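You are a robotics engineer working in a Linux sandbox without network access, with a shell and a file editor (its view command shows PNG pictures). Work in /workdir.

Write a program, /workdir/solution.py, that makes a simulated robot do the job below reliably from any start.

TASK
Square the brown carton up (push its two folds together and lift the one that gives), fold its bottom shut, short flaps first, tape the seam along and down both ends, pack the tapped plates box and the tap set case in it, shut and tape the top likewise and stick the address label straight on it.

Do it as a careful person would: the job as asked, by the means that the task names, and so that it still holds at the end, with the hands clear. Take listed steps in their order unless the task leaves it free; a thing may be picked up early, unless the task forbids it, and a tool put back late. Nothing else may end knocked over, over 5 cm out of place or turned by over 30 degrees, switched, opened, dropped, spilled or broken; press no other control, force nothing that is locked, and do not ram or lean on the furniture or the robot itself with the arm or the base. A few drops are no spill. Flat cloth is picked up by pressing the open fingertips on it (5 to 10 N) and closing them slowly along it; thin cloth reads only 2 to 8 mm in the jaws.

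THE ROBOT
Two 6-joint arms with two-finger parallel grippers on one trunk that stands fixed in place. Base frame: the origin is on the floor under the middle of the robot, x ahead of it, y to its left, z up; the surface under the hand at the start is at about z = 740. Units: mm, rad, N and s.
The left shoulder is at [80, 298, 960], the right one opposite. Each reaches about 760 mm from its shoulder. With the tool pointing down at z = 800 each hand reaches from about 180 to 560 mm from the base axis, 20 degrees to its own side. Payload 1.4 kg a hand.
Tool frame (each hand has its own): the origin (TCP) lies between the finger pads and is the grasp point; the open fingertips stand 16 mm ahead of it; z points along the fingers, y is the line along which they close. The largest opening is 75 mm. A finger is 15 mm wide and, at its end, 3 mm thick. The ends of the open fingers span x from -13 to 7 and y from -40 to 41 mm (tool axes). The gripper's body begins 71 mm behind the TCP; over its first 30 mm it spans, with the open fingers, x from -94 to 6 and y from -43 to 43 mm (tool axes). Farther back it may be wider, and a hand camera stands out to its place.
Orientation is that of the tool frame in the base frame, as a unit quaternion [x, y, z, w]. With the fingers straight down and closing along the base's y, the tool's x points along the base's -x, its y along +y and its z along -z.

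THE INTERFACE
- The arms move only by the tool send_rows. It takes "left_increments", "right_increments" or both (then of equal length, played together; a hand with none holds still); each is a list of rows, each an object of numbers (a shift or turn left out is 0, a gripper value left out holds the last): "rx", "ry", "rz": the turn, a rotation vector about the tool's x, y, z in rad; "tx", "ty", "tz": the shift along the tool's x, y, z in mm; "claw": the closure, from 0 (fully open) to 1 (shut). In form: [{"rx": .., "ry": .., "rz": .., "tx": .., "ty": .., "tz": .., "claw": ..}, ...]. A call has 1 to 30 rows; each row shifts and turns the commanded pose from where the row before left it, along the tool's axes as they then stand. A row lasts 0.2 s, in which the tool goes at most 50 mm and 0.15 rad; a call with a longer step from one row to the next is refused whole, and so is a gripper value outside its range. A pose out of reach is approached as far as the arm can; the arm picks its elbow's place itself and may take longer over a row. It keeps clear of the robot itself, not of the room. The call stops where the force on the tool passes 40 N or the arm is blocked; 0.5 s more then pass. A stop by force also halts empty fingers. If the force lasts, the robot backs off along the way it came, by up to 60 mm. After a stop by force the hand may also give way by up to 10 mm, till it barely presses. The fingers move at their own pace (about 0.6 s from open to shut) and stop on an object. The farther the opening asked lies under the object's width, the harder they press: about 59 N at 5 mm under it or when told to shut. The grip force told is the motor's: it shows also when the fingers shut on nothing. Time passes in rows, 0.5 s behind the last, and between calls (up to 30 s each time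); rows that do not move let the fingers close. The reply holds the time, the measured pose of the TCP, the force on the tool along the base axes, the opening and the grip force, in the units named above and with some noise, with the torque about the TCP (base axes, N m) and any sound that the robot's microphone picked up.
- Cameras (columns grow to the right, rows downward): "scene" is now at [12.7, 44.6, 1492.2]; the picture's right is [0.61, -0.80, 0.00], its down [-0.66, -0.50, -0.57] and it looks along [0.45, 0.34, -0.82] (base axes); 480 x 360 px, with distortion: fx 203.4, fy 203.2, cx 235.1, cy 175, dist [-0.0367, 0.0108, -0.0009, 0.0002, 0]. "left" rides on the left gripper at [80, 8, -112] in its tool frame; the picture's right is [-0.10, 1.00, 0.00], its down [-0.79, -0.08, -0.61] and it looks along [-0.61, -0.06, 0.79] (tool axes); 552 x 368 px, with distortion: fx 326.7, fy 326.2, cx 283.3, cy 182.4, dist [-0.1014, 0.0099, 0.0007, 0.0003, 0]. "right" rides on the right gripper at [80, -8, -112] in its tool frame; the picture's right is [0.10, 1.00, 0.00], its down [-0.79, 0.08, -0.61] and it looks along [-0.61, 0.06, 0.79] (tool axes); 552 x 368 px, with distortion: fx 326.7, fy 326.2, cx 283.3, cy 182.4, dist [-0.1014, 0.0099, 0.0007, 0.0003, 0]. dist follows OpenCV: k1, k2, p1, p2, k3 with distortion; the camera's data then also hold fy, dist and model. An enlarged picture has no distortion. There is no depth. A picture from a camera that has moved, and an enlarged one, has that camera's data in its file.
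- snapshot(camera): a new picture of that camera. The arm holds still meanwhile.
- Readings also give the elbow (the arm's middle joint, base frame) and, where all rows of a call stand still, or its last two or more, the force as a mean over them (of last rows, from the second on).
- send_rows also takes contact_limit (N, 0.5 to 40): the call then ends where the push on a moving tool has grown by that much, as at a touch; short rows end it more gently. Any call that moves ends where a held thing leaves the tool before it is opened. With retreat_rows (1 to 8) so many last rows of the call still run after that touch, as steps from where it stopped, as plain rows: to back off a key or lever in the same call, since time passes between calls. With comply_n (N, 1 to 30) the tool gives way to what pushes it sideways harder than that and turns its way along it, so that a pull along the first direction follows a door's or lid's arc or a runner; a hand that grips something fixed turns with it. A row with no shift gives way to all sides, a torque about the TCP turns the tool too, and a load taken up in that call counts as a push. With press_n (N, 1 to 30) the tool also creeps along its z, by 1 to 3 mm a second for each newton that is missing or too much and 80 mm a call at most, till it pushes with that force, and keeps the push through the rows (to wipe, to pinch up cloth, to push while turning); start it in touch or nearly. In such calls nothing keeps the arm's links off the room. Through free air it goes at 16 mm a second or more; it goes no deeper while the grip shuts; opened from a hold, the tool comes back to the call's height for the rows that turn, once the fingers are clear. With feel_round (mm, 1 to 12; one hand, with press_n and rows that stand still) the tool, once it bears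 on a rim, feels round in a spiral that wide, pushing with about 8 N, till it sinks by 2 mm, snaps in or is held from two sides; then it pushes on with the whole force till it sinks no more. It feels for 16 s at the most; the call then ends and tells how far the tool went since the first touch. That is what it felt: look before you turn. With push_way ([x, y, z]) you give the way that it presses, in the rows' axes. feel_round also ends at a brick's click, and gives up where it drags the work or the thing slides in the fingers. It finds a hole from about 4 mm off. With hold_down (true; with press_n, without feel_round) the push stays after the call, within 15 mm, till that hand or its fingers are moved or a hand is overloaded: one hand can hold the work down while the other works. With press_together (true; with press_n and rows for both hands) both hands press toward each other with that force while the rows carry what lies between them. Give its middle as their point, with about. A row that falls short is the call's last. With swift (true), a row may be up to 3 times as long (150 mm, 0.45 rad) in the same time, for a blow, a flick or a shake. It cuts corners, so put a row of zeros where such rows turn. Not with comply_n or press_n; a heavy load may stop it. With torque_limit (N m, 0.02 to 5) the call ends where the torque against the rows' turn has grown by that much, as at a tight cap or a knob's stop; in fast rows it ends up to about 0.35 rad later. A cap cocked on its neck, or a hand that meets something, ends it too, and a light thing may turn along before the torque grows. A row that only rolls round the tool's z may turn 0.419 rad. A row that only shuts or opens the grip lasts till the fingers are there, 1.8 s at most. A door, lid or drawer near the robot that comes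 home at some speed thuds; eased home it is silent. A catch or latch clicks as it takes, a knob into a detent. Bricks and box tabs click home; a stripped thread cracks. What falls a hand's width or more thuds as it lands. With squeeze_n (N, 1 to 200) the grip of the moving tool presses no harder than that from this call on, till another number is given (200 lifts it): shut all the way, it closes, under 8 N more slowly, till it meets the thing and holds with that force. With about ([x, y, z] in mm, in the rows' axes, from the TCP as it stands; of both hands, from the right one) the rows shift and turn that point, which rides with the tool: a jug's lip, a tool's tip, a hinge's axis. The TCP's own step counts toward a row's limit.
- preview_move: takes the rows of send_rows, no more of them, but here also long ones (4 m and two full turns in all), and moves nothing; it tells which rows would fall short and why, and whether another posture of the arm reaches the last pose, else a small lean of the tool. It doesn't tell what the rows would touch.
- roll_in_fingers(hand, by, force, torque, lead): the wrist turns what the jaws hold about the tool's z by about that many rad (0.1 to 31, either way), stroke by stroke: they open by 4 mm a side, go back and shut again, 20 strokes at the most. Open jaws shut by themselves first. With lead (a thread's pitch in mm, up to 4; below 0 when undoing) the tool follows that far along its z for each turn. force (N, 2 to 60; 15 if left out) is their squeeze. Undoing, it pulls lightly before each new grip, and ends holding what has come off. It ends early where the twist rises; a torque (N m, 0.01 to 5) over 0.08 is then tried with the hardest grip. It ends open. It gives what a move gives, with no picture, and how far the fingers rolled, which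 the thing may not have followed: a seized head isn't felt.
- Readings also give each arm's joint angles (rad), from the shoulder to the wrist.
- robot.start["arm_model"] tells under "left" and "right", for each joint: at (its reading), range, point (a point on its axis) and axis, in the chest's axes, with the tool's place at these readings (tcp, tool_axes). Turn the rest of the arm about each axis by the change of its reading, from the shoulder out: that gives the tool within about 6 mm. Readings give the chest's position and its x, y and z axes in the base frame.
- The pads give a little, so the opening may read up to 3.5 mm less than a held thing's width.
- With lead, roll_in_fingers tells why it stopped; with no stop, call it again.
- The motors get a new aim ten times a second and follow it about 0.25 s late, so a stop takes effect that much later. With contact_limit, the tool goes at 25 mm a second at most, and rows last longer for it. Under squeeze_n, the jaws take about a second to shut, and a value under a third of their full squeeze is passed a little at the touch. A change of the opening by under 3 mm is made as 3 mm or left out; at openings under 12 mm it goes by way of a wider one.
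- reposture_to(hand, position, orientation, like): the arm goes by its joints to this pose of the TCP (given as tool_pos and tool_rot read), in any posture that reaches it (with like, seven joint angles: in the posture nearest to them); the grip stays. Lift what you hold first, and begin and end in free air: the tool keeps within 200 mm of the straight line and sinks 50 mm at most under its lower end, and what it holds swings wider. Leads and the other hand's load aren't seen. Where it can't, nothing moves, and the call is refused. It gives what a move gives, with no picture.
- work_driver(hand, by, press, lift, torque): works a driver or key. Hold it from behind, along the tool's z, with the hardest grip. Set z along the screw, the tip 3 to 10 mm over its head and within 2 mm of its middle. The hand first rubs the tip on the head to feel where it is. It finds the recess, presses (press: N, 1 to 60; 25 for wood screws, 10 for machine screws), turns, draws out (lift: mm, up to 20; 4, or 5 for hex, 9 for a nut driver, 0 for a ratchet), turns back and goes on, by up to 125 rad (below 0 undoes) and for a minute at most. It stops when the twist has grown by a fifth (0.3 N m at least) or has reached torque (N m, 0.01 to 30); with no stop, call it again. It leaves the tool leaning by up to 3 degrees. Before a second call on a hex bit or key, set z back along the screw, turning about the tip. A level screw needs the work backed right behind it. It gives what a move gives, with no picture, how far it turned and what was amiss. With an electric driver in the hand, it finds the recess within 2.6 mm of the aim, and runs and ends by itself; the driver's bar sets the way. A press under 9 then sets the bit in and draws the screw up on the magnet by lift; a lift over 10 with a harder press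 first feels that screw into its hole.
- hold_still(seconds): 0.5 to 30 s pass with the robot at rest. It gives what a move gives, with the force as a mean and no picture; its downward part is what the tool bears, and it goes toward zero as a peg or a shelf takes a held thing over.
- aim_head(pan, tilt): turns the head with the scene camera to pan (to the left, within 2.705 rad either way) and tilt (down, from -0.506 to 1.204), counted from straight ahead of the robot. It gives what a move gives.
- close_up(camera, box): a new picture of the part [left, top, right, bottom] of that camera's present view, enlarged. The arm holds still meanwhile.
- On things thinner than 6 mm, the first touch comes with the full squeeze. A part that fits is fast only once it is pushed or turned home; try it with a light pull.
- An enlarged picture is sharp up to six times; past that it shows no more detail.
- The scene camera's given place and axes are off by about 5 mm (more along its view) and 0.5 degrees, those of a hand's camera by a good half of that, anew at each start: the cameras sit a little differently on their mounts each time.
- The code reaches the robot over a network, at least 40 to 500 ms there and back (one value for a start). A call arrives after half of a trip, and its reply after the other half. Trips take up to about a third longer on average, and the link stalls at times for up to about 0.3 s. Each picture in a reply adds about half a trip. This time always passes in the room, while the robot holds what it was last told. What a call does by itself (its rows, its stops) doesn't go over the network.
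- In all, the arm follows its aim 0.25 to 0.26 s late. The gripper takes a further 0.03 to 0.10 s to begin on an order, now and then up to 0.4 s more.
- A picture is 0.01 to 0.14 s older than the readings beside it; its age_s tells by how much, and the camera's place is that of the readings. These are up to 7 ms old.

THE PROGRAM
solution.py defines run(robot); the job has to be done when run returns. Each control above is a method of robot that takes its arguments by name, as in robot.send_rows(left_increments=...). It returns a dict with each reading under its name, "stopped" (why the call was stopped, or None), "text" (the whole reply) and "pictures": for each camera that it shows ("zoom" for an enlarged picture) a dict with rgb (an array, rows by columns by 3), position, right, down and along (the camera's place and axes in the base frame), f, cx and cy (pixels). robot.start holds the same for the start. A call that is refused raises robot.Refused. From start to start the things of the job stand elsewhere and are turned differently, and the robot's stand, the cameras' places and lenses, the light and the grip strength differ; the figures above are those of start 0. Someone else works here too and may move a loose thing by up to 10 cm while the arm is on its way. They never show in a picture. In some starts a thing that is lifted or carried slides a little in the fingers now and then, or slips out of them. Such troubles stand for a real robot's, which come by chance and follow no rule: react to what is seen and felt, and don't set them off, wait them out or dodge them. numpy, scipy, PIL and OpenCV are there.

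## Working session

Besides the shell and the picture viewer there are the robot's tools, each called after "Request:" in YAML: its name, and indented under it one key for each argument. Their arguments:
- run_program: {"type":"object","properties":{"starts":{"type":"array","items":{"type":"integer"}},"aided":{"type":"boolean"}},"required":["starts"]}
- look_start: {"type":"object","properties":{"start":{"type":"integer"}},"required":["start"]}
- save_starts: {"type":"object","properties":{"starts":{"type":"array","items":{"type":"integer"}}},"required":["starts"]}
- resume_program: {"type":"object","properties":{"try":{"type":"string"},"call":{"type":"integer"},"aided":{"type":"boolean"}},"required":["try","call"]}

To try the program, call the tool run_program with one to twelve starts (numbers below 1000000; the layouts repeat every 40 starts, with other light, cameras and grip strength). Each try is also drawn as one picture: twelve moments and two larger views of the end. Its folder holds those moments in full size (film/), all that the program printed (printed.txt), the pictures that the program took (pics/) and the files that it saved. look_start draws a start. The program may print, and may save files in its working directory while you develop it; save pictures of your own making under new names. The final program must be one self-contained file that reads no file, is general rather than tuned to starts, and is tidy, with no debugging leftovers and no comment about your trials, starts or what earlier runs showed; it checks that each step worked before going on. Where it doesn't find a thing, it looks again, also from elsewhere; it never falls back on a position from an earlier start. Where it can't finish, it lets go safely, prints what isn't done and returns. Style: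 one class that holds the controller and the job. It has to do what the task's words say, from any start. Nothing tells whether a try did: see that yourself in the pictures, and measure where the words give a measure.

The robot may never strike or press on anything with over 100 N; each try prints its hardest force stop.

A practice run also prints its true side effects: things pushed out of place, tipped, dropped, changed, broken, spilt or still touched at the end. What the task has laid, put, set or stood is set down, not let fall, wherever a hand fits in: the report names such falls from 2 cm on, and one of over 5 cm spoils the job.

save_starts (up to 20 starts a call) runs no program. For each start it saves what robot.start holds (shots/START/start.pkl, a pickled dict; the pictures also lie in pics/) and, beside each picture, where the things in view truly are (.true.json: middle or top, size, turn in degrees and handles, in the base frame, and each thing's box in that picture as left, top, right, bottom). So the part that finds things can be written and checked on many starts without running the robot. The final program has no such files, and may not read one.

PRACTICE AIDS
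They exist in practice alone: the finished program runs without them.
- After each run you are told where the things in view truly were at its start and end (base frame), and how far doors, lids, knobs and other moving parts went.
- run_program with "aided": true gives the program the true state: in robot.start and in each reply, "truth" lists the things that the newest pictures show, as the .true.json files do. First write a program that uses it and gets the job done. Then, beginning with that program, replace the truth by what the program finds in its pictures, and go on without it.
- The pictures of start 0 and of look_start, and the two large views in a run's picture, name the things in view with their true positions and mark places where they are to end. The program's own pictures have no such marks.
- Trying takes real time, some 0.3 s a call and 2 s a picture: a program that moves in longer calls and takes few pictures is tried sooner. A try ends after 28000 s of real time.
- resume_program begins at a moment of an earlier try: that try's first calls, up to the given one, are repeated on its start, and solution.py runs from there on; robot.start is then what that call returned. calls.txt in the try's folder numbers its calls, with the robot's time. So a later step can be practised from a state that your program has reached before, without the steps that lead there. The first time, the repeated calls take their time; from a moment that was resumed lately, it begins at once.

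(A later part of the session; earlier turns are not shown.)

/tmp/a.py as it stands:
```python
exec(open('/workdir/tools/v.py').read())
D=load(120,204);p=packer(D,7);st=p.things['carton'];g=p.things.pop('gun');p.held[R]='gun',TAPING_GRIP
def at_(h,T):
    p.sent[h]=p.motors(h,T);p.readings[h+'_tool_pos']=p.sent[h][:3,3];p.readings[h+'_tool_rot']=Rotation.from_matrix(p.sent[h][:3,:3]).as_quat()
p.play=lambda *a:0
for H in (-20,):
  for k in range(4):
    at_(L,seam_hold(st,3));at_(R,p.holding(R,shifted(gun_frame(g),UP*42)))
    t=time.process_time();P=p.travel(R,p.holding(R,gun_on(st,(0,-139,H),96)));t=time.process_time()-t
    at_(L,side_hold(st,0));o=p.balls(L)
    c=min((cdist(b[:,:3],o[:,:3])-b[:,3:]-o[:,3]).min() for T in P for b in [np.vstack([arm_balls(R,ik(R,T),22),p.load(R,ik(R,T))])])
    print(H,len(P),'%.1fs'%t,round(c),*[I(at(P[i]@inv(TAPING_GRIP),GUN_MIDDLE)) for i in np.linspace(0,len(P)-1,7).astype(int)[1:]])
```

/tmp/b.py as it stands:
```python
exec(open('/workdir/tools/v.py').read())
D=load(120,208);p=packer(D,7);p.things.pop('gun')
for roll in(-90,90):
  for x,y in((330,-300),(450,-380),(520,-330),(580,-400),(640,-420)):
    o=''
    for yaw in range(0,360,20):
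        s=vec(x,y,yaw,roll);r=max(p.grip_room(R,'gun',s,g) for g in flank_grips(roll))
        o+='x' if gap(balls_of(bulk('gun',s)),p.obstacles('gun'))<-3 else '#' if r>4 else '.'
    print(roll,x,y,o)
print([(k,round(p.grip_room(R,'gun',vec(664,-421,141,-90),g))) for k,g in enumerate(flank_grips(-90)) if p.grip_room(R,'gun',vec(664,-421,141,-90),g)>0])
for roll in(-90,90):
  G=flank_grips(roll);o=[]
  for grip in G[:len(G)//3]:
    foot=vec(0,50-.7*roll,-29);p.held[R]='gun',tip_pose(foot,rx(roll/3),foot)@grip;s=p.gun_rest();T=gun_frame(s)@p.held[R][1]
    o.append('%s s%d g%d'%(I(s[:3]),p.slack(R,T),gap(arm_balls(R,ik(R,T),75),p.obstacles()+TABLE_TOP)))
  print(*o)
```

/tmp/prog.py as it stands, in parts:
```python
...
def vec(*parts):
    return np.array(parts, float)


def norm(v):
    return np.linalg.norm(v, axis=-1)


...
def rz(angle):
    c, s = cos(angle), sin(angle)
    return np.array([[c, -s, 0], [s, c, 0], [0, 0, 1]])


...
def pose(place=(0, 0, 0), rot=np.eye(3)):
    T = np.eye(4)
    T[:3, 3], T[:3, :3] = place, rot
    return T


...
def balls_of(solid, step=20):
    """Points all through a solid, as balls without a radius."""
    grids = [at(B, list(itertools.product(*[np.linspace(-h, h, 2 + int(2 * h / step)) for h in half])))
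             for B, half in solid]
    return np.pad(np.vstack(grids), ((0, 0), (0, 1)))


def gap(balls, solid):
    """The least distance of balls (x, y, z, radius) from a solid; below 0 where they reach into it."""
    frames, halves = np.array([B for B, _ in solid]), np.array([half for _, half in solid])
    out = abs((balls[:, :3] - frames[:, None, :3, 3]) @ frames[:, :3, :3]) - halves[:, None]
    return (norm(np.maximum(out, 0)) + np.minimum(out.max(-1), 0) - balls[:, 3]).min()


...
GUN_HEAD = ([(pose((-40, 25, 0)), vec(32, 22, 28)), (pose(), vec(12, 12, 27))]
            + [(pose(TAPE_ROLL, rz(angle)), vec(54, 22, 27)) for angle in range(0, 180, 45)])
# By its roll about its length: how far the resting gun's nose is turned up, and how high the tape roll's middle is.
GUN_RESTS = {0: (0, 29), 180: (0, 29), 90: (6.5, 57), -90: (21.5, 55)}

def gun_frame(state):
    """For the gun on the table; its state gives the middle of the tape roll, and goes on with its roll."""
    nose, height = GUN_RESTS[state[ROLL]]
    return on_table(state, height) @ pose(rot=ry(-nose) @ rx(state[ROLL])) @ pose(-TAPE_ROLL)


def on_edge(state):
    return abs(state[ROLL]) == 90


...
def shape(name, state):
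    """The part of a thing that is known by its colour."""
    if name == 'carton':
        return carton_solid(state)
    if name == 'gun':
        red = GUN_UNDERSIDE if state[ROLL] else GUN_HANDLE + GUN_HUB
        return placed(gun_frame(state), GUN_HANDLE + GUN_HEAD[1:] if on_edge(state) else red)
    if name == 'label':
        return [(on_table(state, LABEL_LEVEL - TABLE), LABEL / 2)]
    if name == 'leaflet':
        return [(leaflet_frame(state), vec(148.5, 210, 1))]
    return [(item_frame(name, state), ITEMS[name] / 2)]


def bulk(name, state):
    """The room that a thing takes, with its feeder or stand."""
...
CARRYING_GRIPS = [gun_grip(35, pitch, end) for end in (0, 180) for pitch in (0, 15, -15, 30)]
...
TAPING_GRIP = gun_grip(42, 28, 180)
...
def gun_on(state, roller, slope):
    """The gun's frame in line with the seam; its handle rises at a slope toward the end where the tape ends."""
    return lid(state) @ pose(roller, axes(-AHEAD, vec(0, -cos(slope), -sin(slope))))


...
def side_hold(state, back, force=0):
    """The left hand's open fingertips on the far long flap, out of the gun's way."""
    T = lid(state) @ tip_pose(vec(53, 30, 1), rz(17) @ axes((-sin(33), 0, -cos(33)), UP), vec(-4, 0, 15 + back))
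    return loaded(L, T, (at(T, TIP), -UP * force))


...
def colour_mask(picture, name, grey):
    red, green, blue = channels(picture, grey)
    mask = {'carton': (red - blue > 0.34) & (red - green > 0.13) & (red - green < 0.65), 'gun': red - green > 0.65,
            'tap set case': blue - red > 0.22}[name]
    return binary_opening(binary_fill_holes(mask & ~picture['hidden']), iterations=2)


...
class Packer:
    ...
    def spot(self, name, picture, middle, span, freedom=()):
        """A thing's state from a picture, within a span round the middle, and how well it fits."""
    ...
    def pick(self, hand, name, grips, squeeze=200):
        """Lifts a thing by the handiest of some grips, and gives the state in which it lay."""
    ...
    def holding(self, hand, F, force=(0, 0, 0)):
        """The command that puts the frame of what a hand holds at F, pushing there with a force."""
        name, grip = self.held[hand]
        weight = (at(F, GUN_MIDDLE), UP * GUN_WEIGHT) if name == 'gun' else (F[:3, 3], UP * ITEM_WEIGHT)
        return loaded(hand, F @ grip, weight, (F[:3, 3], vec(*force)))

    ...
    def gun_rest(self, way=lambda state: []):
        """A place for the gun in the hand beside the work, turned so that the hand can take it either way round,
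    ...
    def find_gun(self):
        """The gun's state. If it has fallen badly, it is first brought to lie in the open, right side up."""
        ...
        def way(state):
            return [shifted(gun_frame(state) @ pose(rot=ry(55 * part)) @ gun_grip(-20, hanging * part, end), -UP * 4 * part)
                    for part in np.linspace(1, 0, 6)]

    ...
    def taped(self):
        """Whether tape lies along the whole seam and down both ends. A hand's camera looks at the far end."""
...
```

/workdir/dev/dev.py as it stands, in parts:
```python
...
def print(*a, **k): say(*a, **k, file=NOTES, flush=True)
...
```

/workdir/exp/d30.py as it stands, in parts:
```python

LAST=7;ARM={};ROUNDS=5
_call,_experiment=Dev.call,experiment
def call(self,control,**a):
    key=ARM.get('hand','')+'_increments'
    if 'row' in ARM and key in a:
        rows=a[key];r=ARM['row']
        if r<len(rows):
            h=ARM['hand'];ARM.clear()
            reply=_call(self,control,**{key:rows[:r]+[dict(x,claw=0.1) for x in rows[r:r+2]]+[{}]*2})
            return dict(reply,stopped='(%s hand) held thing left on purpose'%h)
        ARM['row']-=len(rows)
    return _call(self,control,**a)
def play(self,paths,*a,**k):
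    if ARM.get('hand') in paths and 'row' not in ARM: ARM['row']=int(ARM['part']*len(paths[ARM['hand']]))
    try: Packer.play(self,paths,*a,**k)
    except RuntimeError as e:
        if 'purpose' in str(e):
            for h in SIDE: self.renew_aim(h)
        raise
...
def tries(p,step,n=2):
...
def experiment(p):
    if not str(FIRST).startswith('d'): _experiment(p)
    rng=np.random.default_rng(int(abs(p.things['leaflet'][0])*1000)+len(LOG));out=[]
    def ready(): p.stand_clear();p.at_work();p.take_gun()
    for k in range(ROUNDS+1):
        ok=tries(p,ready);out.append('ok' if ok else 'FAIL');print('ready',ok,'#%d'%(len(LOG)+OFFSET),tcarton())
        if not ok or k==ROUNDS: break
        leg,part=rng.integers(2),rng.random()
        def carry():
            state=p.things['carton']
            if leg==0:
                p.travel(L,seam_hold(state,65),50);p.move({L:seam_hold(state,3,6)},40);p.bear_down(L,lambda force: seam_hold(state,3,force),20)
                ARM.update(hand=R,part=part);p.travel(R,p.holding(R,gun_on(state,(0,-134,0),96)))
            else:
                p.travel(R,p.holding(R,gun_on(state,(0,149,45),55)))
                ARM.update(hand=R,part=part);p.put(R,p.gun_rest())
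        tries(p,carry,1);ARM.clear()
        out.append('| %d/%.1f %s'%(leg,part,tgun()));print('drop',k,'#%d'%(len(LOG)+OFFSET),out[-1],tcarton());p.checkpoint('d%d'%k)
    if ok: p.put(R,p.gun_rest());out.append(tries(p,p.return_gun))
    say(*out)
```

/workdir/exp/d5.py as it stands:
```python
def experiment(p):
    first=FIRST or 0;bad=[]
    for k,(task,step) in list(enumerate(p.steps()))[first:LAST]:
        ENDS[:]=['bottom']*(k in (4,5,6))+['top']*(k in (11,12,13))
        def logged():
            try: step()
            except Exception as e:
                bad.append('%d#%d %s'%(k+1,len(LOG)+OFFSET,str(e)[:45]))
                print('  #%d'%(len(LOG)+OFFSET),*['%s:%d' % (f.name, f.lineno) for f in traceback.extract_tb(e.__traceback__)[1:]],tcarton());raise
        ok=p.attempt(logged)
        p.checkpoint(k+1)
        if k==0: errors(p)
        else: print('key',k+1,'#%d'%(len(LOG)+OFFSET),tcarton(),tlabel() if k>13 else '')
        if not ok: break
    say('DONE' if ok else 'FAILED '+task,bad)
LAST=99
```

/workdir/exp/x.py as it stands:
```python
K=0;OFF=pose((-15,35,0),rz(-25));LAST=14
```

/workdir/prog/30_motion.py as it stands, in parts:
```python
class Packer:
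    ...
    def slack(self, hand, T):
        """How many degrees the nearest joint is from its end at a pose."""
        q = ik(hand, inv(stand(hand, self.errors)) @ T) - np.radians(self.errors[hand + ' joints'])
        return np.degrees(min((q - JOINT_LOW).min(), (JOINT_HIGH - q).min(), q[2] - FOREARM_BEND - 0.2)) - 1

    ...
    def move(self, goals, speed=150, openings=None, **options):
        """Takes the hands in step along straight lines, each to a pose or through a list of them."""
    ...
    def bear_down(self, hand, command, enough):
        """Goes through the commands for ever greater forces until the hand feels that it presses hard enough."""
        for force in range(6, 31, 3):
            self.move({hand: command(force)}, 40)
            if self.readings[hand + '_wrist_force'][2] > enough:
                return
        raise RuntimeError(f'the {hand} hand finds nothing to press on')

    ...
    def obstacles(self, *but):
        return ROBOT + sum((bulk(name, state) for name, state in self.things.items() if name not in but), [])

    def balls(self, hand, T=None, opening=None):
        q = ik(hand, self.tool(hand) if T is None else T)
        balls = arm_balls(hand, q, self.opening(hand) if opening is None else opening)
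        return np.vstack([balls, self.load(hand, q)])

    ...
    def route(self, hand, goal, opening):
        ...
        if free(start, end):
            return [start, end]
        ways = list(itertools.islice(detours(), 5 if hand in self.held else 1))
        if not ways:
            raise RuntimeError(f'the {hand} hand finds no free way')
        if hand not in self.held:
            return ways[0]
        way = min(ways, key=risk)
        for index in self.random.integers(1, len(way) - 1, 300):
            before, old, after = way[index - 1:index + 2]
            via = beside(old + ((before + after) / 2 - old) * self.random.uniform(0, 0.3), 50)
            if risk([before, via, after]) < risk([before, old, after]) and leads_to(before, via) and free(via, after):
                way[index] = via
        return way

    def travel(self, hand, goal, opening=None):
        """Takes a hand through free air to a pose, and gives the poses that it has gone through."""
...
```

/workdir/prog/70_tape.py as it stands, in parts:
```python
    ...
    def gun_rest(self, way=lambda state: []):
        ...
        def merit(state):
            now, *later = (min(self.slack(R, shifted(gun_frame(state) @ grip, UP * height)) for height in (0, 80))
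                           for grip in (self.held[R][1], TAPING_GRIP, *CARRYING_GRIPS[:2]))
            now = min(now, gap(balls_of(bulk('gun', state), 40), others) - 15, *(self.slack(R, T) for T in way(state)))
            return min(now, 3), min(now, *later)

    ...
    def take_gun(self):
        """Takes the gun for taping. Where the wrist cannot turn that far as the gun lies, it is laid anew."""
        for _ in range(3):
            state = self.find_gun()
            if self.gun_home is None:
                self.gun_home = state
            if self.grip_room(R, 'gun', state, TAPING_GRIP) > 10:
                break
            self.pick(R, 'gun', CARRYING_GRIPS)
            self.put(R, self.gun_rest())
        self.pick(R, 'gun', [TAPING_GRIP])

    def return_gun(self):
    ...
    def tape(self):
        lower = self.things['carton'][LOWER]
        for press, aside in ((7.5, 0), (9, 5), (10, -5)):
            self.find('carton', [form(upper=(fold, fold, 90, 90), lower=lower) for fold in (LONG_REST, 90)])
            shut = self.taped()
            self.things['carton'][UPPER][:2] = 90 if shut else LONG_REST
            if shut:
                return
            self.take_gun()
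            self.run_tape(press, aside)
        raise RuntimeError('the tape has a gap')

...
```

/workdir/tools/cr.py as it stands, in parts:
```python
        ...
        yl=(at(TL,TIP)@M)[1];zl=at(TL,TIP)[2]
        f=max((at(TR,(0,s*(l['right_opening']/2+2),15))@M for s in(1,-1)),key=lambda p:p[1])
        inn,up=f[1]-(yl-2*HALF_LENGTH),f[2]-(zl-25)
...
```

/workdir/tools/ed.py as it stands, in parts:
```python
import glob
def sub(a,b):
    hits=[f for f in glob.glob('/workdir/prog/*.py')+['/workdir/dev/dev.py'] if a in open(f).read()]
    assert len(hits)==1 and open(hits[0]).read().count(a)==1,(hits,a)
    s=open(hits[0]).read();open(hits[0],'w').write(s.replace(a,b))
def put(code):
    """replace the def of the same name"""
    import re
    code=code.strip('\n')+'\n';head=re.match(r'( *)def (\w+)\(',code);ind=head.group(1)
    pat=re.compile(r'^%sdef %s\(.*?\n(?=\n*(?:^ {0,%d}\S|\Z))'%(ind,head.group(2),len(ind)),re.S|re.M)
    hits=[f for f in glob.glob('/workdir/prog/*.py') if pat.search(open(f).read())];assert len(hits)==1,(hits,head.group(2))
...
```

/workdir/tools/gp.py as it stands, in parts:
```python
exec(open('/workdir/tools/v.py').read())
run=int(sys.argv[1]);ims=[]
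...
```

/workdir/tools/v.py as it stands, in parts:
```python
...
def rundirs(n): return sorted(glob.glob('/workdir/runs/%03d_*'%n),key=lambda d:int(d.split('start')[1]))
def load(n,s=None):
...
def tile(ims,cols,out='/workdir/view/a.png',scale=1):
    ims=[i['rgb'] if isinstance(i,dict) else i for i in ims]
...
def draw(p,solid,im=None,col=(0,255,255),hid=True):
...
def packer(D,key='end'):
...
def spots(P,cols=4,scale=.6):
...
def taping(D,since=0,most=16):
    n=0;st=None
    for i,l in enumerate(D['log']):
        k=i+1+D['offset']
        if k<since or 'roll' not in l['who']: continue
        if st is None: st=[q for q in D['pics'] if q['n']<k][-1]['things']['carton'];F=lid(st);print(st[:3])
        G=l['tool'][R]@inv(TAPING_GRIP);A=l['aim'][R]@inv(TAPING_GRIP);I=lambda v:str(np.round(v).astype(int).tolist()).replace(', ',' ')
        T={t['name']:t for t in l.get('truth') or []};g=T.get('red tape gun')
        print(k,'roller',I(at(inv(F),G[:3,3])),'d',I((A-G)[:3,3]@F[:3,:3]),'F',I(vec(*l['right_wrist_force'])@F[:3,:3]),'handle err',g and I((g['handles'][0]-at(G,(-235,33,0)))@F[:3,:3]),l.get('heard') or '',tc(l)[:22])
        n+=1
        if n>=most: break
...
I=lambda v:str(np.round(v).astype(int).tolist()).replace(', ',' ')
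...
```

```bash
cd /workdir && cat > /tmp/e.py <<'E'
exec(open('/workdir/tools/ed.py').read())
sub("len(way) - 1, 300)","len(way) - 1, 150)")
sub('''            now = min(now, gap(balls_of(bulk('gun', state), 40), others) - 15, *(self.slack(R, T) for T in way(state)))
''','''            now = min(now, gap(balls_of(bulk('gun', state), 40), others) - 15, *(self.slack(R, T) for T in way(state)),
                      gap(self.balls(R, gun_frame(state) @ self.held[R][1], 75), self.obstacles()))
''')
E
python3 /tmp/e.py; python3 /tmp/a.py; sed -i '3,9d' /tmp/b.py; cat >> /tmp/b.py <<'E'
for g in (TAPING_GRIP,*CARRYING_GRIPS): p.held[R]='gun',g;print(I(p.gun_rest()),end='')
E
python3 /tmp/b.py; sed -i 's/rows\[:r\]+\[dict(x,claw=0.1) for x in rows\[r:r+2\]\]+\[{}\]\*2/(rows[:r]+[dict(x,claw=0.1) for x in rows[r:r+2]]+[{}]*2)[:30]/' exp/d30.py; echo 'ROUNDS=0' > exp/x.py; ./build -r 120_start208 d1 exp/d5.py exp/d30.py exp/x.py
```

```text
-20 29 3.4s 143 [413 -362 841] [420 -341 853] [443 -333 863] [477 -325 878] [533 -275 919] [580 -145 1012]
-20 29 2.5s 143 [410 -358 842] [415 -333 852] [436 -321 858] [472 -312 871] [526 -277 907] [580 -145 1012]
-20 31 2.9s 143 [363 -311 842] [340 -286 847] [389 -302 847] [466 -309 874] [538 -299 927] [580 -145 1012]
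-20 29 2.0s 143 [409 -359 841] [411 -337 850] [430 -330 857] [464 -325 871] [525 -278 915] [580 -145 1012]
[(10, 16), (32, 16), (34, 16)]
[400 -380 180] s29 g18 [400 -380 -60] s30 g33 [430 -380 -60] s2 g24 [400 -380 -60] s16 g32 [400 -330 30] s8 g14 [430 -355 -50] s10 g30 [430 -380 170] s27 g4 [430 -380 -60] s24 g32 [400 -380 160] s21 g10 [430 -380 150] s3 g13 [400 -380 150] s12 g3 [430 -380 140] s8 g-4
[430 -380 50] s16 g3 [460 -355 90] s13 g6 [400 -380 70] s28 g22 [460 -380 80] s17 g38 [430 -380 60] s32 g38 [460 -380 70] s16 g40 [430 -355 50] s27 g41 [460 -355 80] s14 g41 [460 -355 50] s20 g40 [460 -330 80] s19 g38 [460 -355 80] s17 g38 [460 -355 70] s24 g22 [460 -355 70] s20 g34 [430 -380 60] s27 g3
[430 -355 60 0][430 -355 60 0][430 -355 60 0][430 -355 60 0][400 -380 50 0][400 -380 60 0][430 -355 60 0][460 -355 70 0][430 -355 60 0]resume 120_start208 510
```

```bash
cd /workdir && cat > /tmp/e.py <<'E'
exec(open('/workdir/tools/ed.py').read())
sub("75), self.obstacles()))","75), self.obstacles()) - 12)")
sub('''            shut = self.taped()
''','''            if 'gun' not in self.things:
                self.find_gun()
                self.rest_gun()
            shut = self.taped()
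''')
sub('''            self.pick(R, 'gun', CARRYING_GRIPS)
            self.put(R, self.gun_rest())
        self.pick(R, 'gun', [TAPING_GRIP])
''','''            self.rest_gun()
        self.pick(R, 'gun', [TAPING_GRIP])

    def rest_gun(self):
        self.pick(R, 'gun', CARRYING_GRIPS)
        self.put(R, self.gun_rest())
''')
E
python3 /tmp/e.py; python3 /tmp/b.py | tail -1; ./show calibrate survey | grep -n "gun"; sed -i 's/def ready(): p.stand_clear();p.at_work();p.take_gun()/def ready():\n        p.find("carton")\n        if "gun" not in p.things: p.find_gun();p.rest_gun()\n        p.at_work();p.take_gun()/' exp/d30.py;  ./build -r 120_start208 d1 exp/d5.py exp/d30.py exp/x.py
```

```text
[430 -355 60 0][430 -355 60 0][430 -355 60 0][430 -355 60 0][400 -380 50 0][400 -380 60 0][430 -355 60 0][460 -355 70 0][430 -355 60 0]resume 120_start208 510
```

Request:
resume_program:
  try: "120_start208"
  call: 510
  aided: true

```text
start 208: the program ran to its end; ended at 1060 s after 145 calls; force stops 0; side effects: none; picture: runs/121_start208/film.png
truly, at the start (base frame, mm): brown carton middle [465.0, -12.0, 742.0], turned -78.0 degrees; tapped plates box middle [410.0, 183.0, 762.0], turned -92.0 degrees; brown carton inside top [426.0, -20.0, 813.0], turned -78.0 degrees; tap set case middle [519.0, 269.0, 754.0], turned 76.0 degrees; address label middle [623.0, 200.0, 815.0], turned -76.0 degrees; brown carton left bottom flap middle [383.0, 1.0, 748.0], turned to 0.0 degrees (shut 90.0, open 0.0); brown carton front bottom flap middle [385.0, -29.0, 742.0], turned to 0.0 degrees (shut 90.0, open 0.0); brown carton back bottom flap middle [414.0, -166.0, 751.0], turned to 0.0 degrees (shut 90.0, open 0.0); thick washer middle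 [213.0, 451.0, 774.0], turned 0.0 degrees; brown carton left wall middle [459.0, 17.0, 748.0], turned to 2.0 degrees (shut 90.0, open 0.0); brown carton back wall middle [494.0, -149.0, 751.0], turned to 178.0 degrees (shut 90.0, open 0.0); brown carton left top flap middle [534.0, 33.0, 748.0], turned to 0.0 degrees (shut 90.0, open 0.0); brown carton front top flap middle [544.0, 5.0, 742.0], turned to 0.0 degrees (shut 90.0, open 0.0); label feeder middle [648.0, 206.0, 777.0], turned -76.0 degrees; brown carton back top flap middle [573.0, -132.0, 751.0], turned to 0.0 degrees (shut 90.0, open 0.0); jig parts board middle [183.0, 565.0, 759.0], turned 0.0 degrees
truly, at the end (base frame, mm): brown carton middle [377.0, -92.0, 856.0], turned -30.0 degrees; tapped plates box middle [368.0, 501.0, 762.0], turned 1.0 degrees; brown carton inside top [413.0, -30.0, 896.0], turned -30.0 degrees; tap set case middle [519.0, 269.0, 754.0], turned 76.0 degrees; address label middle [623.0, 200.0, 815.0], turned -76.0 degrees
truly, parts that move: brown carton left bottom flap turns from 90 (shut) to 0 (open) degrees: 0 at the start, -1 to 101.1 on the way, 90 at the end; brown carton front bottom flap turns from 90 (shut) to 0 (open) degrees: 0 at the start, 0 to 90.4 on the way, 90.4 at the end; brown carton back bottom flap turns from 90 (shut) to 0 (open) degrees: 0 at the start, 0 to 90.4 on the way, 90.3 at the end; brown carton left wall turns from 90 (shut) to 0 (open) degrees: 2 at the start, 2 to 135 on the way, 87.3 at the end; brown carton back wall turns from 90 (shut) to 0 (open) degrees: 178 at the start, 45 to 178 on the way, 92.7 at the end; brown carton left top flap turns from 90 (shut) to 0 (open) degrees: 0 at the start, 0 to 0 on the way, 0 at the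 end; brown carton front top flap turns from 90 (shut) to 0 (open) degrees: 0 at the start, -1 to 8 on the way, 0.9 at the end; brown carton back top flap turns from 90 (shut) to 0 (open) degrees: 0 at the start, -0.1 to 7.2 on the way, 0.4 at the end
ok True
```

```bash
cd /workdir && ./show survey | head -30; cat > tools/gt.py <<'E'
exec(open('/workdir/tools/v.py').read())
D=pickle.loads(zlib.decompress(open(glob.glob('/workdir/runs/%s*/log.pkl'%sys.argv[1])[0],'rb').read()));old=None;a,b=map(int,sys.argv[2:4])
for i,l in enumerate(D['log']):
    n=i+1+D['offset'];g=[t for t in l.get('truth') or [] if 'gun' in t['name']]
    if a<=n<=b and g and 'right_opening' in l and (old is None or norm(np.subtract(g[0]['centre'],old))>6):
        old=g[0]['centre'];print(n,'>'.join(l['who'][-3:]),I(old),g[0]['yaw'],g[0]['tilt'],I(g[0]['handles'][0]),l['right_opening'],I(l['right_wrist_force']),l.get('heard') or '')
E
python3 tools/gt.py 121 0 600; cat runs/121*/notes.txt | cut -c1-150; echo 'LAST=99' > exp/x.py; ./build -r 119_start138 16 exp/d5.py exp/x.py
```

```text
    def survey(self):
        def brown(part, plane):
            pixels = np.argwhere(colour_mask(overview, 'carton', self.grey) & part)[:, ::-1]
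            return np.pad(on_plane(overview, pixels, plane), ((0, 0), (0, 1)))

        self.turn_head(0)
        self.stand_clear()
        overview = self.overview()
        self.grey, self.edge = table_colour(overview), table_edge(overview)
        leaflet = shape('leaflet', self.find('leaflet'))
        self.misleading = brown(silhouette(overview, leaflet), leaflet[0][0])
        for name in list(SOUGHT)[1:]:
            self.find(name)
        table = [(pose((self.edge + 1005, 0, TABLE)), vec(1000, 2000, 0))] + carton_solid(self.things['carton'])
        self.misleading = np.r_[self.misleading, brown(~silhouette(overview, table, 4), pose(UP * TABLE))]

517 find_gun>find>turn_head [515 -336 789] 70.0 90 [483 -424 772] 74.6 [1 0 0] 
578 lay_gun_flat>pick>move [512 -337 829] 70.0 90 [481 -425 812] 53.8 [1 0 -4] 
579 lay_gun_flat>put>travel [451 -393 838] 180.0 31 [544 -378 849] 53.8 [0 -1 -4] 
580 put>lower>move [450 -392 829] 180.0 31 [543 -377 840] 53.8 [-1 0 -4] 
581 put>lower>move [450 -392 821] -180.0 31 [543 -377 832] 53.8 [0 1 -3] 
582 put>lower>move [450 -392 813] -180.0 31 [543 -377 825] 53.8 [0 0 -4] 
583 put>lower>move [450 -392 805] -180.0 31 [543 -377 816] 53.8 [0 0 -4] 
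584 put>lower>move [450 -390 794] 180.0 32 [543 -376 806] 53.8 [-1 1 -2] 
585 put>release>grip [455 -386 783] -176.0 28 [548 -364 773] 73.9 [0 0 -1] 
586 put>release>move [448 -354 769] -179.0 0 [541 -334 769] 73.8 [-2 -1 0] 
594 rest_gun>pick>move [448 -354 808] -178.0 0 [541 -334 808] 21.8 [2 0 -5] 
595 rest_gun>put>travel [401 -411 806] 60.0 0 [369 -500 806] 21.8 [1 0 -5] 
597 put>lower>move [401 -411 792] 60.0 0 [368 -500 791] 21.8 [-1 0 -3] 
598 put>lower>move [402 -411 783] 60.0 0 [369 -500 783] 21.8 [0 0 -3] 
599 put>lower>move [401 -411 776] 60.0 0 [369 -500 776] 21.8 [0 0 -4] 
600 put>lower>move [400 -412 769] 60.0 0 [368 -501 769] 21.8 [0 -1 5] 
  there? gun right False [ 1.5 -0.6 -1.8] 0.69 pic 37
  there? gun right False [-1.4 -7.  -1.6] 0.70 pic 51
ready True #623 [415.5 -31.  856. ] yaw 60 tilt 90 wall []  STALE
calls 145 pics 64 cpu 25
resume 119_start138 705
```

Request:
resume_program:
  try: "119_start138"
  call: 705
  aided: true

```text
start 138: the program ran to its end; ended at 1413 s after 100 calls; force stops 0; side effects: none; picture: runs/122_start138/film.png
truly, at the start (base frame, mm): brown carton middle [454.0, -47.0, 742.0], turned -74.0 degrees; tapped plates box middle [501.0, 128.0, 762.0], turned 142.0 degrees; brown carton inside top [416.0, -58.0, 813.0], turned -74.0 degrees; tap set case middle [524.0, 285.0, 754.0], turned 80.0 degrees; address label middle [630.0, 168.0, 815.0], turned -78.0 degrees; brown carton left bottom flap middle [372.0, -39.0, 748.0], turned to 0.0 degrees (shut 90.0, open 0.0); brown carton front bottom flap middle [376.0, -69.0, 742.0], turned to 0.0 degrees (shut 90.0, open 0.0); brown carton left wall middle [446.0, -18.0, 748.0], turned to 2.0 degrees (shut 90.0, open 0.0); brown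 carton back bottom flap middle [415.0, -204.0, 751.0], turned to 0.0 degrees (shut 90.0, open 0.0); brown carton back wall middle [493.0, -181.0, 751.0], turned to 178.0 degrees (shut 90.0, open 0.0); brown carton left top flap middle [520.0, 4.0, 748.0], turned to 0.0 degrees (shut 90.0, open 0.0); brown carton front top flap middle [533.0, -24.0, 742.0], turned to 0.0 degrees (shut 90.0, open 0.0); brown carton back top flap middle [571.0, -159.0, 751.0], turned to 0.0 degrees (shut 90.0, open 0.0); label feeder middle [656.0, 173.0, 777.0], turned -78.0 degrees; red tape gun middle [472.0, -411.0, 769.0], turned 13.0 degrees; leaflet middle [741.0, -130.0, 873.0], turned -90.0 degrees
truly, at the end (base frame, mm): brown carton middle [445.0, 22.0, 787.0], turned -37.0 degrees; tapped plates box middle [367.0, -48.0, 769.0], turned 143.0 degrees; brown carton inside top [402.0, -35.0, 748.0], turned -37.0 degrees; tap set case middle [401.0, 7.0, 761.0], turned -37.0 degrees; address label middle [417.0, -15.0, 835.0], turned -126.0 degrees
truly, parts that move: brown carton left bottom flap turns from 90 (shut) to 0 (open) degrees: 0 at the start, -1.1 to 100.2 on the way, 89.7 at the end; brown carton front bottom flap turns from 90 (shut) to 0 (open) degrees: 0 at the start, 0 to 90.4 on the way, 90 at the end; brown carton left wall turns from 90 (shut) to 0 (open) degrees: 2 at the start, 2 to 135 on the way, 87.4 at the end; brown carton back bottom flap turns from 90 (shut) to 0 (open) degrees: 0 at the start, 0 to 90.4 on the way, 90 at the end; brown carton back wall turns from 90 (shut) to 0 (open) degrees: 178 at the start, 45 to 178 on the way, 92.6 at the end; brown carton left top flap turns from 90 (shut) to 0 (open) degrees: 0 at the start, -0.5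 to 96.8 on the way, 90 at the end; brown carton front top flap turns from 90 (shut) to 0 (open) degrees: 0 at the start, -0.8 to 90.4 on the way, 90.3 at the end; brown carton back top flap turns from 90 (shut) to 0 (open) degrees: 0 at the start, -0.8 to 90.4 on the way, 90.3 at the end
DONE []
```

```bash
cd /workdir && python3 tools/gt.py 122 0 900 | grep -v "lower"; cat runs/122*/notes.txt | cut -c1-150; grep -h "there? gun" runs/119*/notes.txt runs/116*/notes.txt | cut -c1-60 | head; cat > /tmp/a.py <<'E'
exec(open('/workdir/tools/v.py').read())
D=load(121);P=[q for q in D['pics'] if q['camera']==R and q.get('spots')]
spots(P,4,.7)
E
python3 /tmp/a.py
```

```text
748 pick>approach>travel [692 -445 789] 139.0 90 [763 -506 772] 74.9 [-2 1 0] 
752 lay_gun_flat>pick>move [691 -445 830] 138.0 91 [760 -507 811] 55.9 [-1 0 -4] 
753 lay_gun_flat>put>travel [485 -411 833] 149.0 32 [572 -447 841] 55.9 [0 0 -4] 
759 put>release>grip [485 -408 780] 151.0 21 [574 -440 774] 74.9 [0 0 -2] 
760 put>release>move [482 -397 769] 161.0 0 [576 -411 769] 74.9 [0 -1 0] 
773 return_gun>pick>move [481 -397 811] 161.0 0 [575 -411 811] 21.8 [-3 0 -4] 
774 return_gun>put>travel [425 -391 807] 69.0 0 [407 -484 806] 21.8 [1 0 -5] 
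789 return_gun>pick>move [424 -386 808] 68.0 0 [406 -479 808] 21.8 [1 -1 -4] 
790 return_gun>put>travel [479 -406 809] 13.0 1 [392 -445 808] 21.8 [-1 0 -4] 
  there? gun right True [-0.5  0.6 -3. ] 0.78 pic 36
key 17 #800 [404.5 -37.  787. ] yaw 53 tilt 90 wall []  STALE [417.0, -15.0, 835.0] yaw -126.0 tilt 0 z [834.0, 835.0]
calls 100 pics 49 cpu 20
  there? gun right False [ 4.8 -2.8 -1.2] 0.70 pic 120
  there? gun right False [ 4.8 -2.2 -1.4] 0.67 pic 122
  there? gun right False [ 5.3 -2.4 -1.6] 0.63 pic 174
  there? gun right False [ 5.  -2.2 -1.3] 0.65 pic 176
  there? gun right True [-4.6 -2.5 -0.3] 0.98 pic 117
  there? gun right True [-6.1 -3.2 -0.2] 0.98 pic 110
  there? gun right True [-3.2 -3.8 -1. ] 0.97 pic 176
  there? gun right True [-3.3 -4.1 -0.2] 0.97 pic 110
  there? gun right True [ 0.7 -4.9 -1.3] 0.97 pic 173
  there? gun right True [-5.6 -4.3 -0. ] 0.97 pic 117
```

View /workdir/view/a.png

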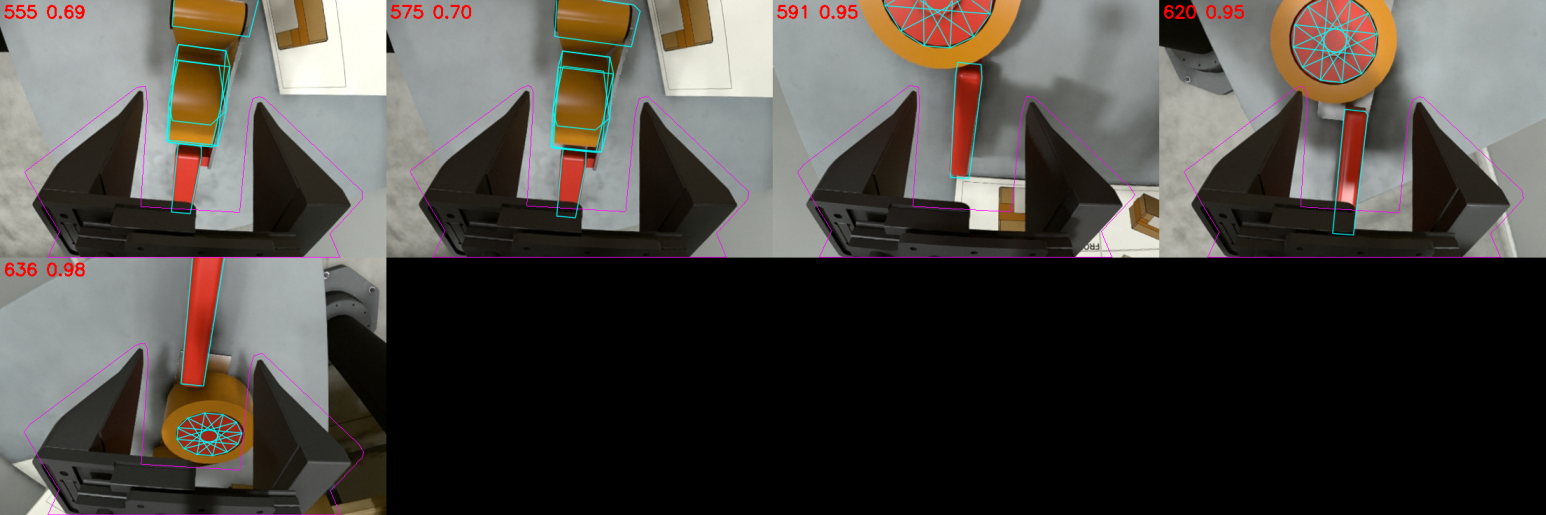

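```bash
cd /workdir && grep -c "there? gun right False" runs/1[0-2]*/notes.txt runs/09[67]*/notes.txt | grep -v ":0"; cat > /tmp/e.py <<'E'
exec(open('/workdir/tools/ed.py').read())
sub("GUN_HANDLE + GUN_HEAD[1:] if on_edge","GUN_HANDLE + GUN_HEAD[1:] + GUN_STRAND if on_edge")
sub('''for angle in range(0, 180, 45)])
''','''for angle in range(0, 180, 45)])
GUN_STRAND = [(pose((-59, -3, 0), rz(-8)), vec(58, 1, 25))]
''')
E
python3 /tmp/e.py; cat > /tmp/a.py <<'E'
exec(open('/workdir/tools/v.py').read())
ims=[]
for r in (121,122):
  D=load(r);p=packer(D)
  P=[q for q in D['pics'] if q.get('spots') and q['spots'][0][0]=='gun' and on_edge(q['spots'][0][1]) and q['spots'][0][4][0]<30 and max(s[2] for s in q['spots'])>.66]
  for q in P:
    s=max(q['spots'],key=lambda s:s[2]);p.things=q['things'];st,f=p.spot('gun',q,s[3],s[4]);print(q['n'],q['camera'],I(s[1]),round(s[2],2),I(st),round(f,2))
    if q['camera']==R and len(ims)<2 or q['camera']!=R and len(ims)==2: ims+=[draw(q,shape('gun',st)),colour_mask(q,'gun',p.grey)|colour_mask(q,'carton',p.grey)]
for f in glob.glob('/workdir/runs/11[69]*/notes.txt'):
  if 'gun right False' in open(f).read():
    D=load(os.path.dirname(f));p=packer(D)
    for q in [q for q in D['pics'] if q['camera']==R and q.get('spots') and q['spots'][0][2]<.75][:3:2]: ims+=[draw(q,shape('gun',q['spots'][0][1])),colour_mask(q,'gun',p.grey)]
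tile(ims[:8],4,scale=.65)
E
python3 /tmp/a.py
```

```text
runs/100_start106/notes.txt:4
runs/100_start109/notes.txt:2
runs/101_start120/notes.txt:2
runs/103_start114/notes.txt:2
runs/103_start117/notes.txt:2
runs/115_start100/notes.txt:2
runs/119_start138/notes.txt:4
runs/120_start201/notes.txt:1
runs/120_start208/notes.txt:3
runs/121_start208/notes.txt:2
runs/097_start93/notes.txt:4
runs/097_start94/notes.txt:4
534 scene [518 -304 71 -90] 0.8 [517 -303 71 -90] 0.81
535 scene [518 -303 71 -90] 0.79 [517 -303 71 -90] 0.8
548 scene [518 -301 71 -90] 0.78 [518 -300 71 -90] 0.79
549 scene [518 -301 71 -90] 0.78 [518 -300 71 -90] 0.8
555 right [519 -305 69 -90] 0.69 [525 -287 70 -90] 0.86
558 scene [518 -303 71 -90] 0.78 [517 -303 71 -90] 0.81
560 scene [518 -302 71 -90] 0.79 [517 -303 71 -90] 0.8
561 scene [518 -303 71 -90] 0.79 [517 -302 71 -90] 0.8
570 scene [519 -302 70 -90] 0.8 [518 -300 71 -90] 0.78
571 scene [519 -301 71 -90] 0.8 [517 -300 71 -90] 0.79
575 right [517 -310 69 -90] 0.7 [519 -304 69 -90] 0.72
728 scene [665 -416 139 -90] 0.73 [664 -421 141 -90] 0.81
729 scene [665 -416 139 -90] 0.73 [665 -417 139 -90] 0.74
742 scene [664 -421 141 -90] 0.78 [663 -420 141 -90] 0.78
743 scene [664 -421 141 -90] 0.81 [665 -416 139 -90] 0.77
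749 right [663 -420 138 -90] 0.78 [663 -420 138 -90] 0.78
```

View /workdir/view/a.png

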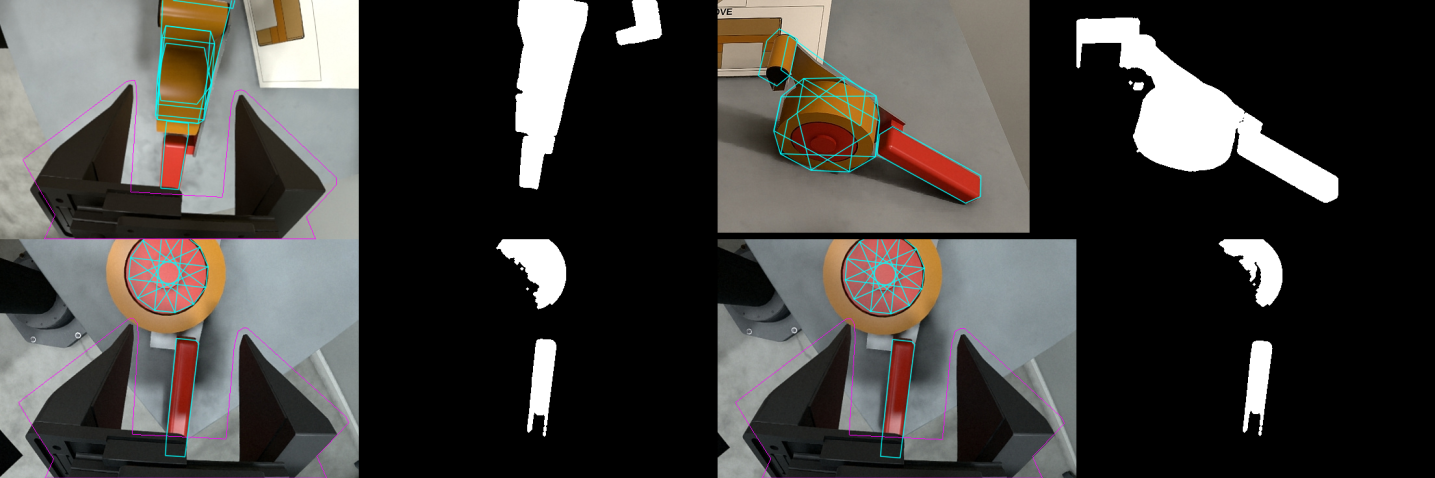

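```bash
cd /workdir && cat > /tmp/e.py <<'E'
exec(open('/workdir/tools/ed.py').read())
sub("GUN_HANDLE + GUN_HEAD[1:] + GUN_STRAND if on_edge","GUN_HANDLE + GUN_HEAD[1:] if on_edge")
sub('''GUN_STRAND = [(pose((-59, -3, 0), rz(-8)), vec(58, 1, 25))]
''','')
sub('''(red - green < 0.65), 'gun': red - green > 0.65,
''','''(red - green < 0.65),
            'gun': red - green > np.clip(0.3 + 2 * (green - blue), 0.35, 0.65),
''')
E
python3 /tmp/e.py; cat > /tmp/a.py <<'E'
exec(open('/workdir/tools/v.py').read())
from multiprocessing import Pool
def one(d):
    D=load(d);p=packer(D);o=[]
    for q in D['pics']:
        S=[s for s in q.get('spots',[]) if s[0]=='gun' and s[4][0]<30 and s[2]>.55 and not on_edge(s[1])]
        if S and (q['camera']==R or sum(x[0]=='scene' for x in o)<3):
            s=max(S,key=lambda s:s[2]);p.things=q['things'];st,f=p.spot('gun',q,s[3],s[4]);o.append((q['camera'],s[2],f,norm((st-s[1])[:3]),d[-12:],q['n']))
    return o
with Pool(4) as P: A=sum(P.map(one,[d for n in(97,100,103,116,119) for d in rundirs(n)]),[])
for c in('scene',R):
    B=np.array([a[1:4] for a in A if a[0]==c]);print(c,len(B),*[np.percentile(B[:,k]*(100 if k<2 else 1),(0,2,10,50,95,100)) for k in range(3)])
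print([(a[0],round(a[1],2),round(a[2],2),round(a[3]),a[4],a[5]) for a in A if a[2]<a[1]-.05 or a[3]>3 or a[0]==R and a[2]<.8])
E
python3 /tmp/a.py | sed 's/np.float64//g'
```

```text
scene 180 [79.9 80.5 83.2 94.5 96.7 97.1] [80.5 86.3 92.2 96.2 97.4 97.7] [0.  0.2 0.3 0.5 1.4 2.8]
right 256 [55.3 64.7 87.9 96.7 98.4 98.9] [82.3 89.1 94.4 98.1 99.1 99.7] [ 0.   0.   0.1  0.2  2.2 52.8]
[('right', (0.59), (0.97), 4, '/097_start94', 367), ('right', (0.6), (0.97), 5, '/097_start94', 372), ('right', (0.56), (0.96), 4, '/097_start94', 593), ('right', (0.55), (0.98), 53, '/097_start94', 598)]
```

```bash
cd /workdir && python3 - <<'E'
s=open('exp/d30.py').read()
a=s.index("            if leg==0:");b=s.index("        tries(p,carry,1)")
s=s[:a]+'''            g=lambda a,h,s:p.holding(R,gun_on(state,(0,a,h),s))
            p.travel(L,side_hold(state,35),24);p.move({L:side_hold(state,0)},40);p.bear_down(L,lambda force: side_hold(state,0,force),24)
            if leg==0: ARM.update(hand=R,part=part)
            way=p.travel(R,g(-139,-20,96))
            back=[g(*x) for x in((144,-58,52),(144,35,52),(50,35,66),(0,35,85),(-139,35,96),(-139,-20,96))]
            if leg==1:
                p.move({R:back[::-1]});ARM.update(hand=R,part=part);p.move({R:back},160)
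            ARM.update(hand=R,part=part*.6);p.play({R:way[::-1]})
'''+s[b:]
s=s.replace("leg,part=rng.integers(2),rng.random()","leg=(0,2,0,2,1,1)[k];part=rng.uniform(.4*(leg==0),1)").replace("ROUNDS=5","ROUNDS=6")
open('exp/d30.py','w').write(s)
E
./build exp/d5.py exp/d30.py
```

```text
(no output)
```

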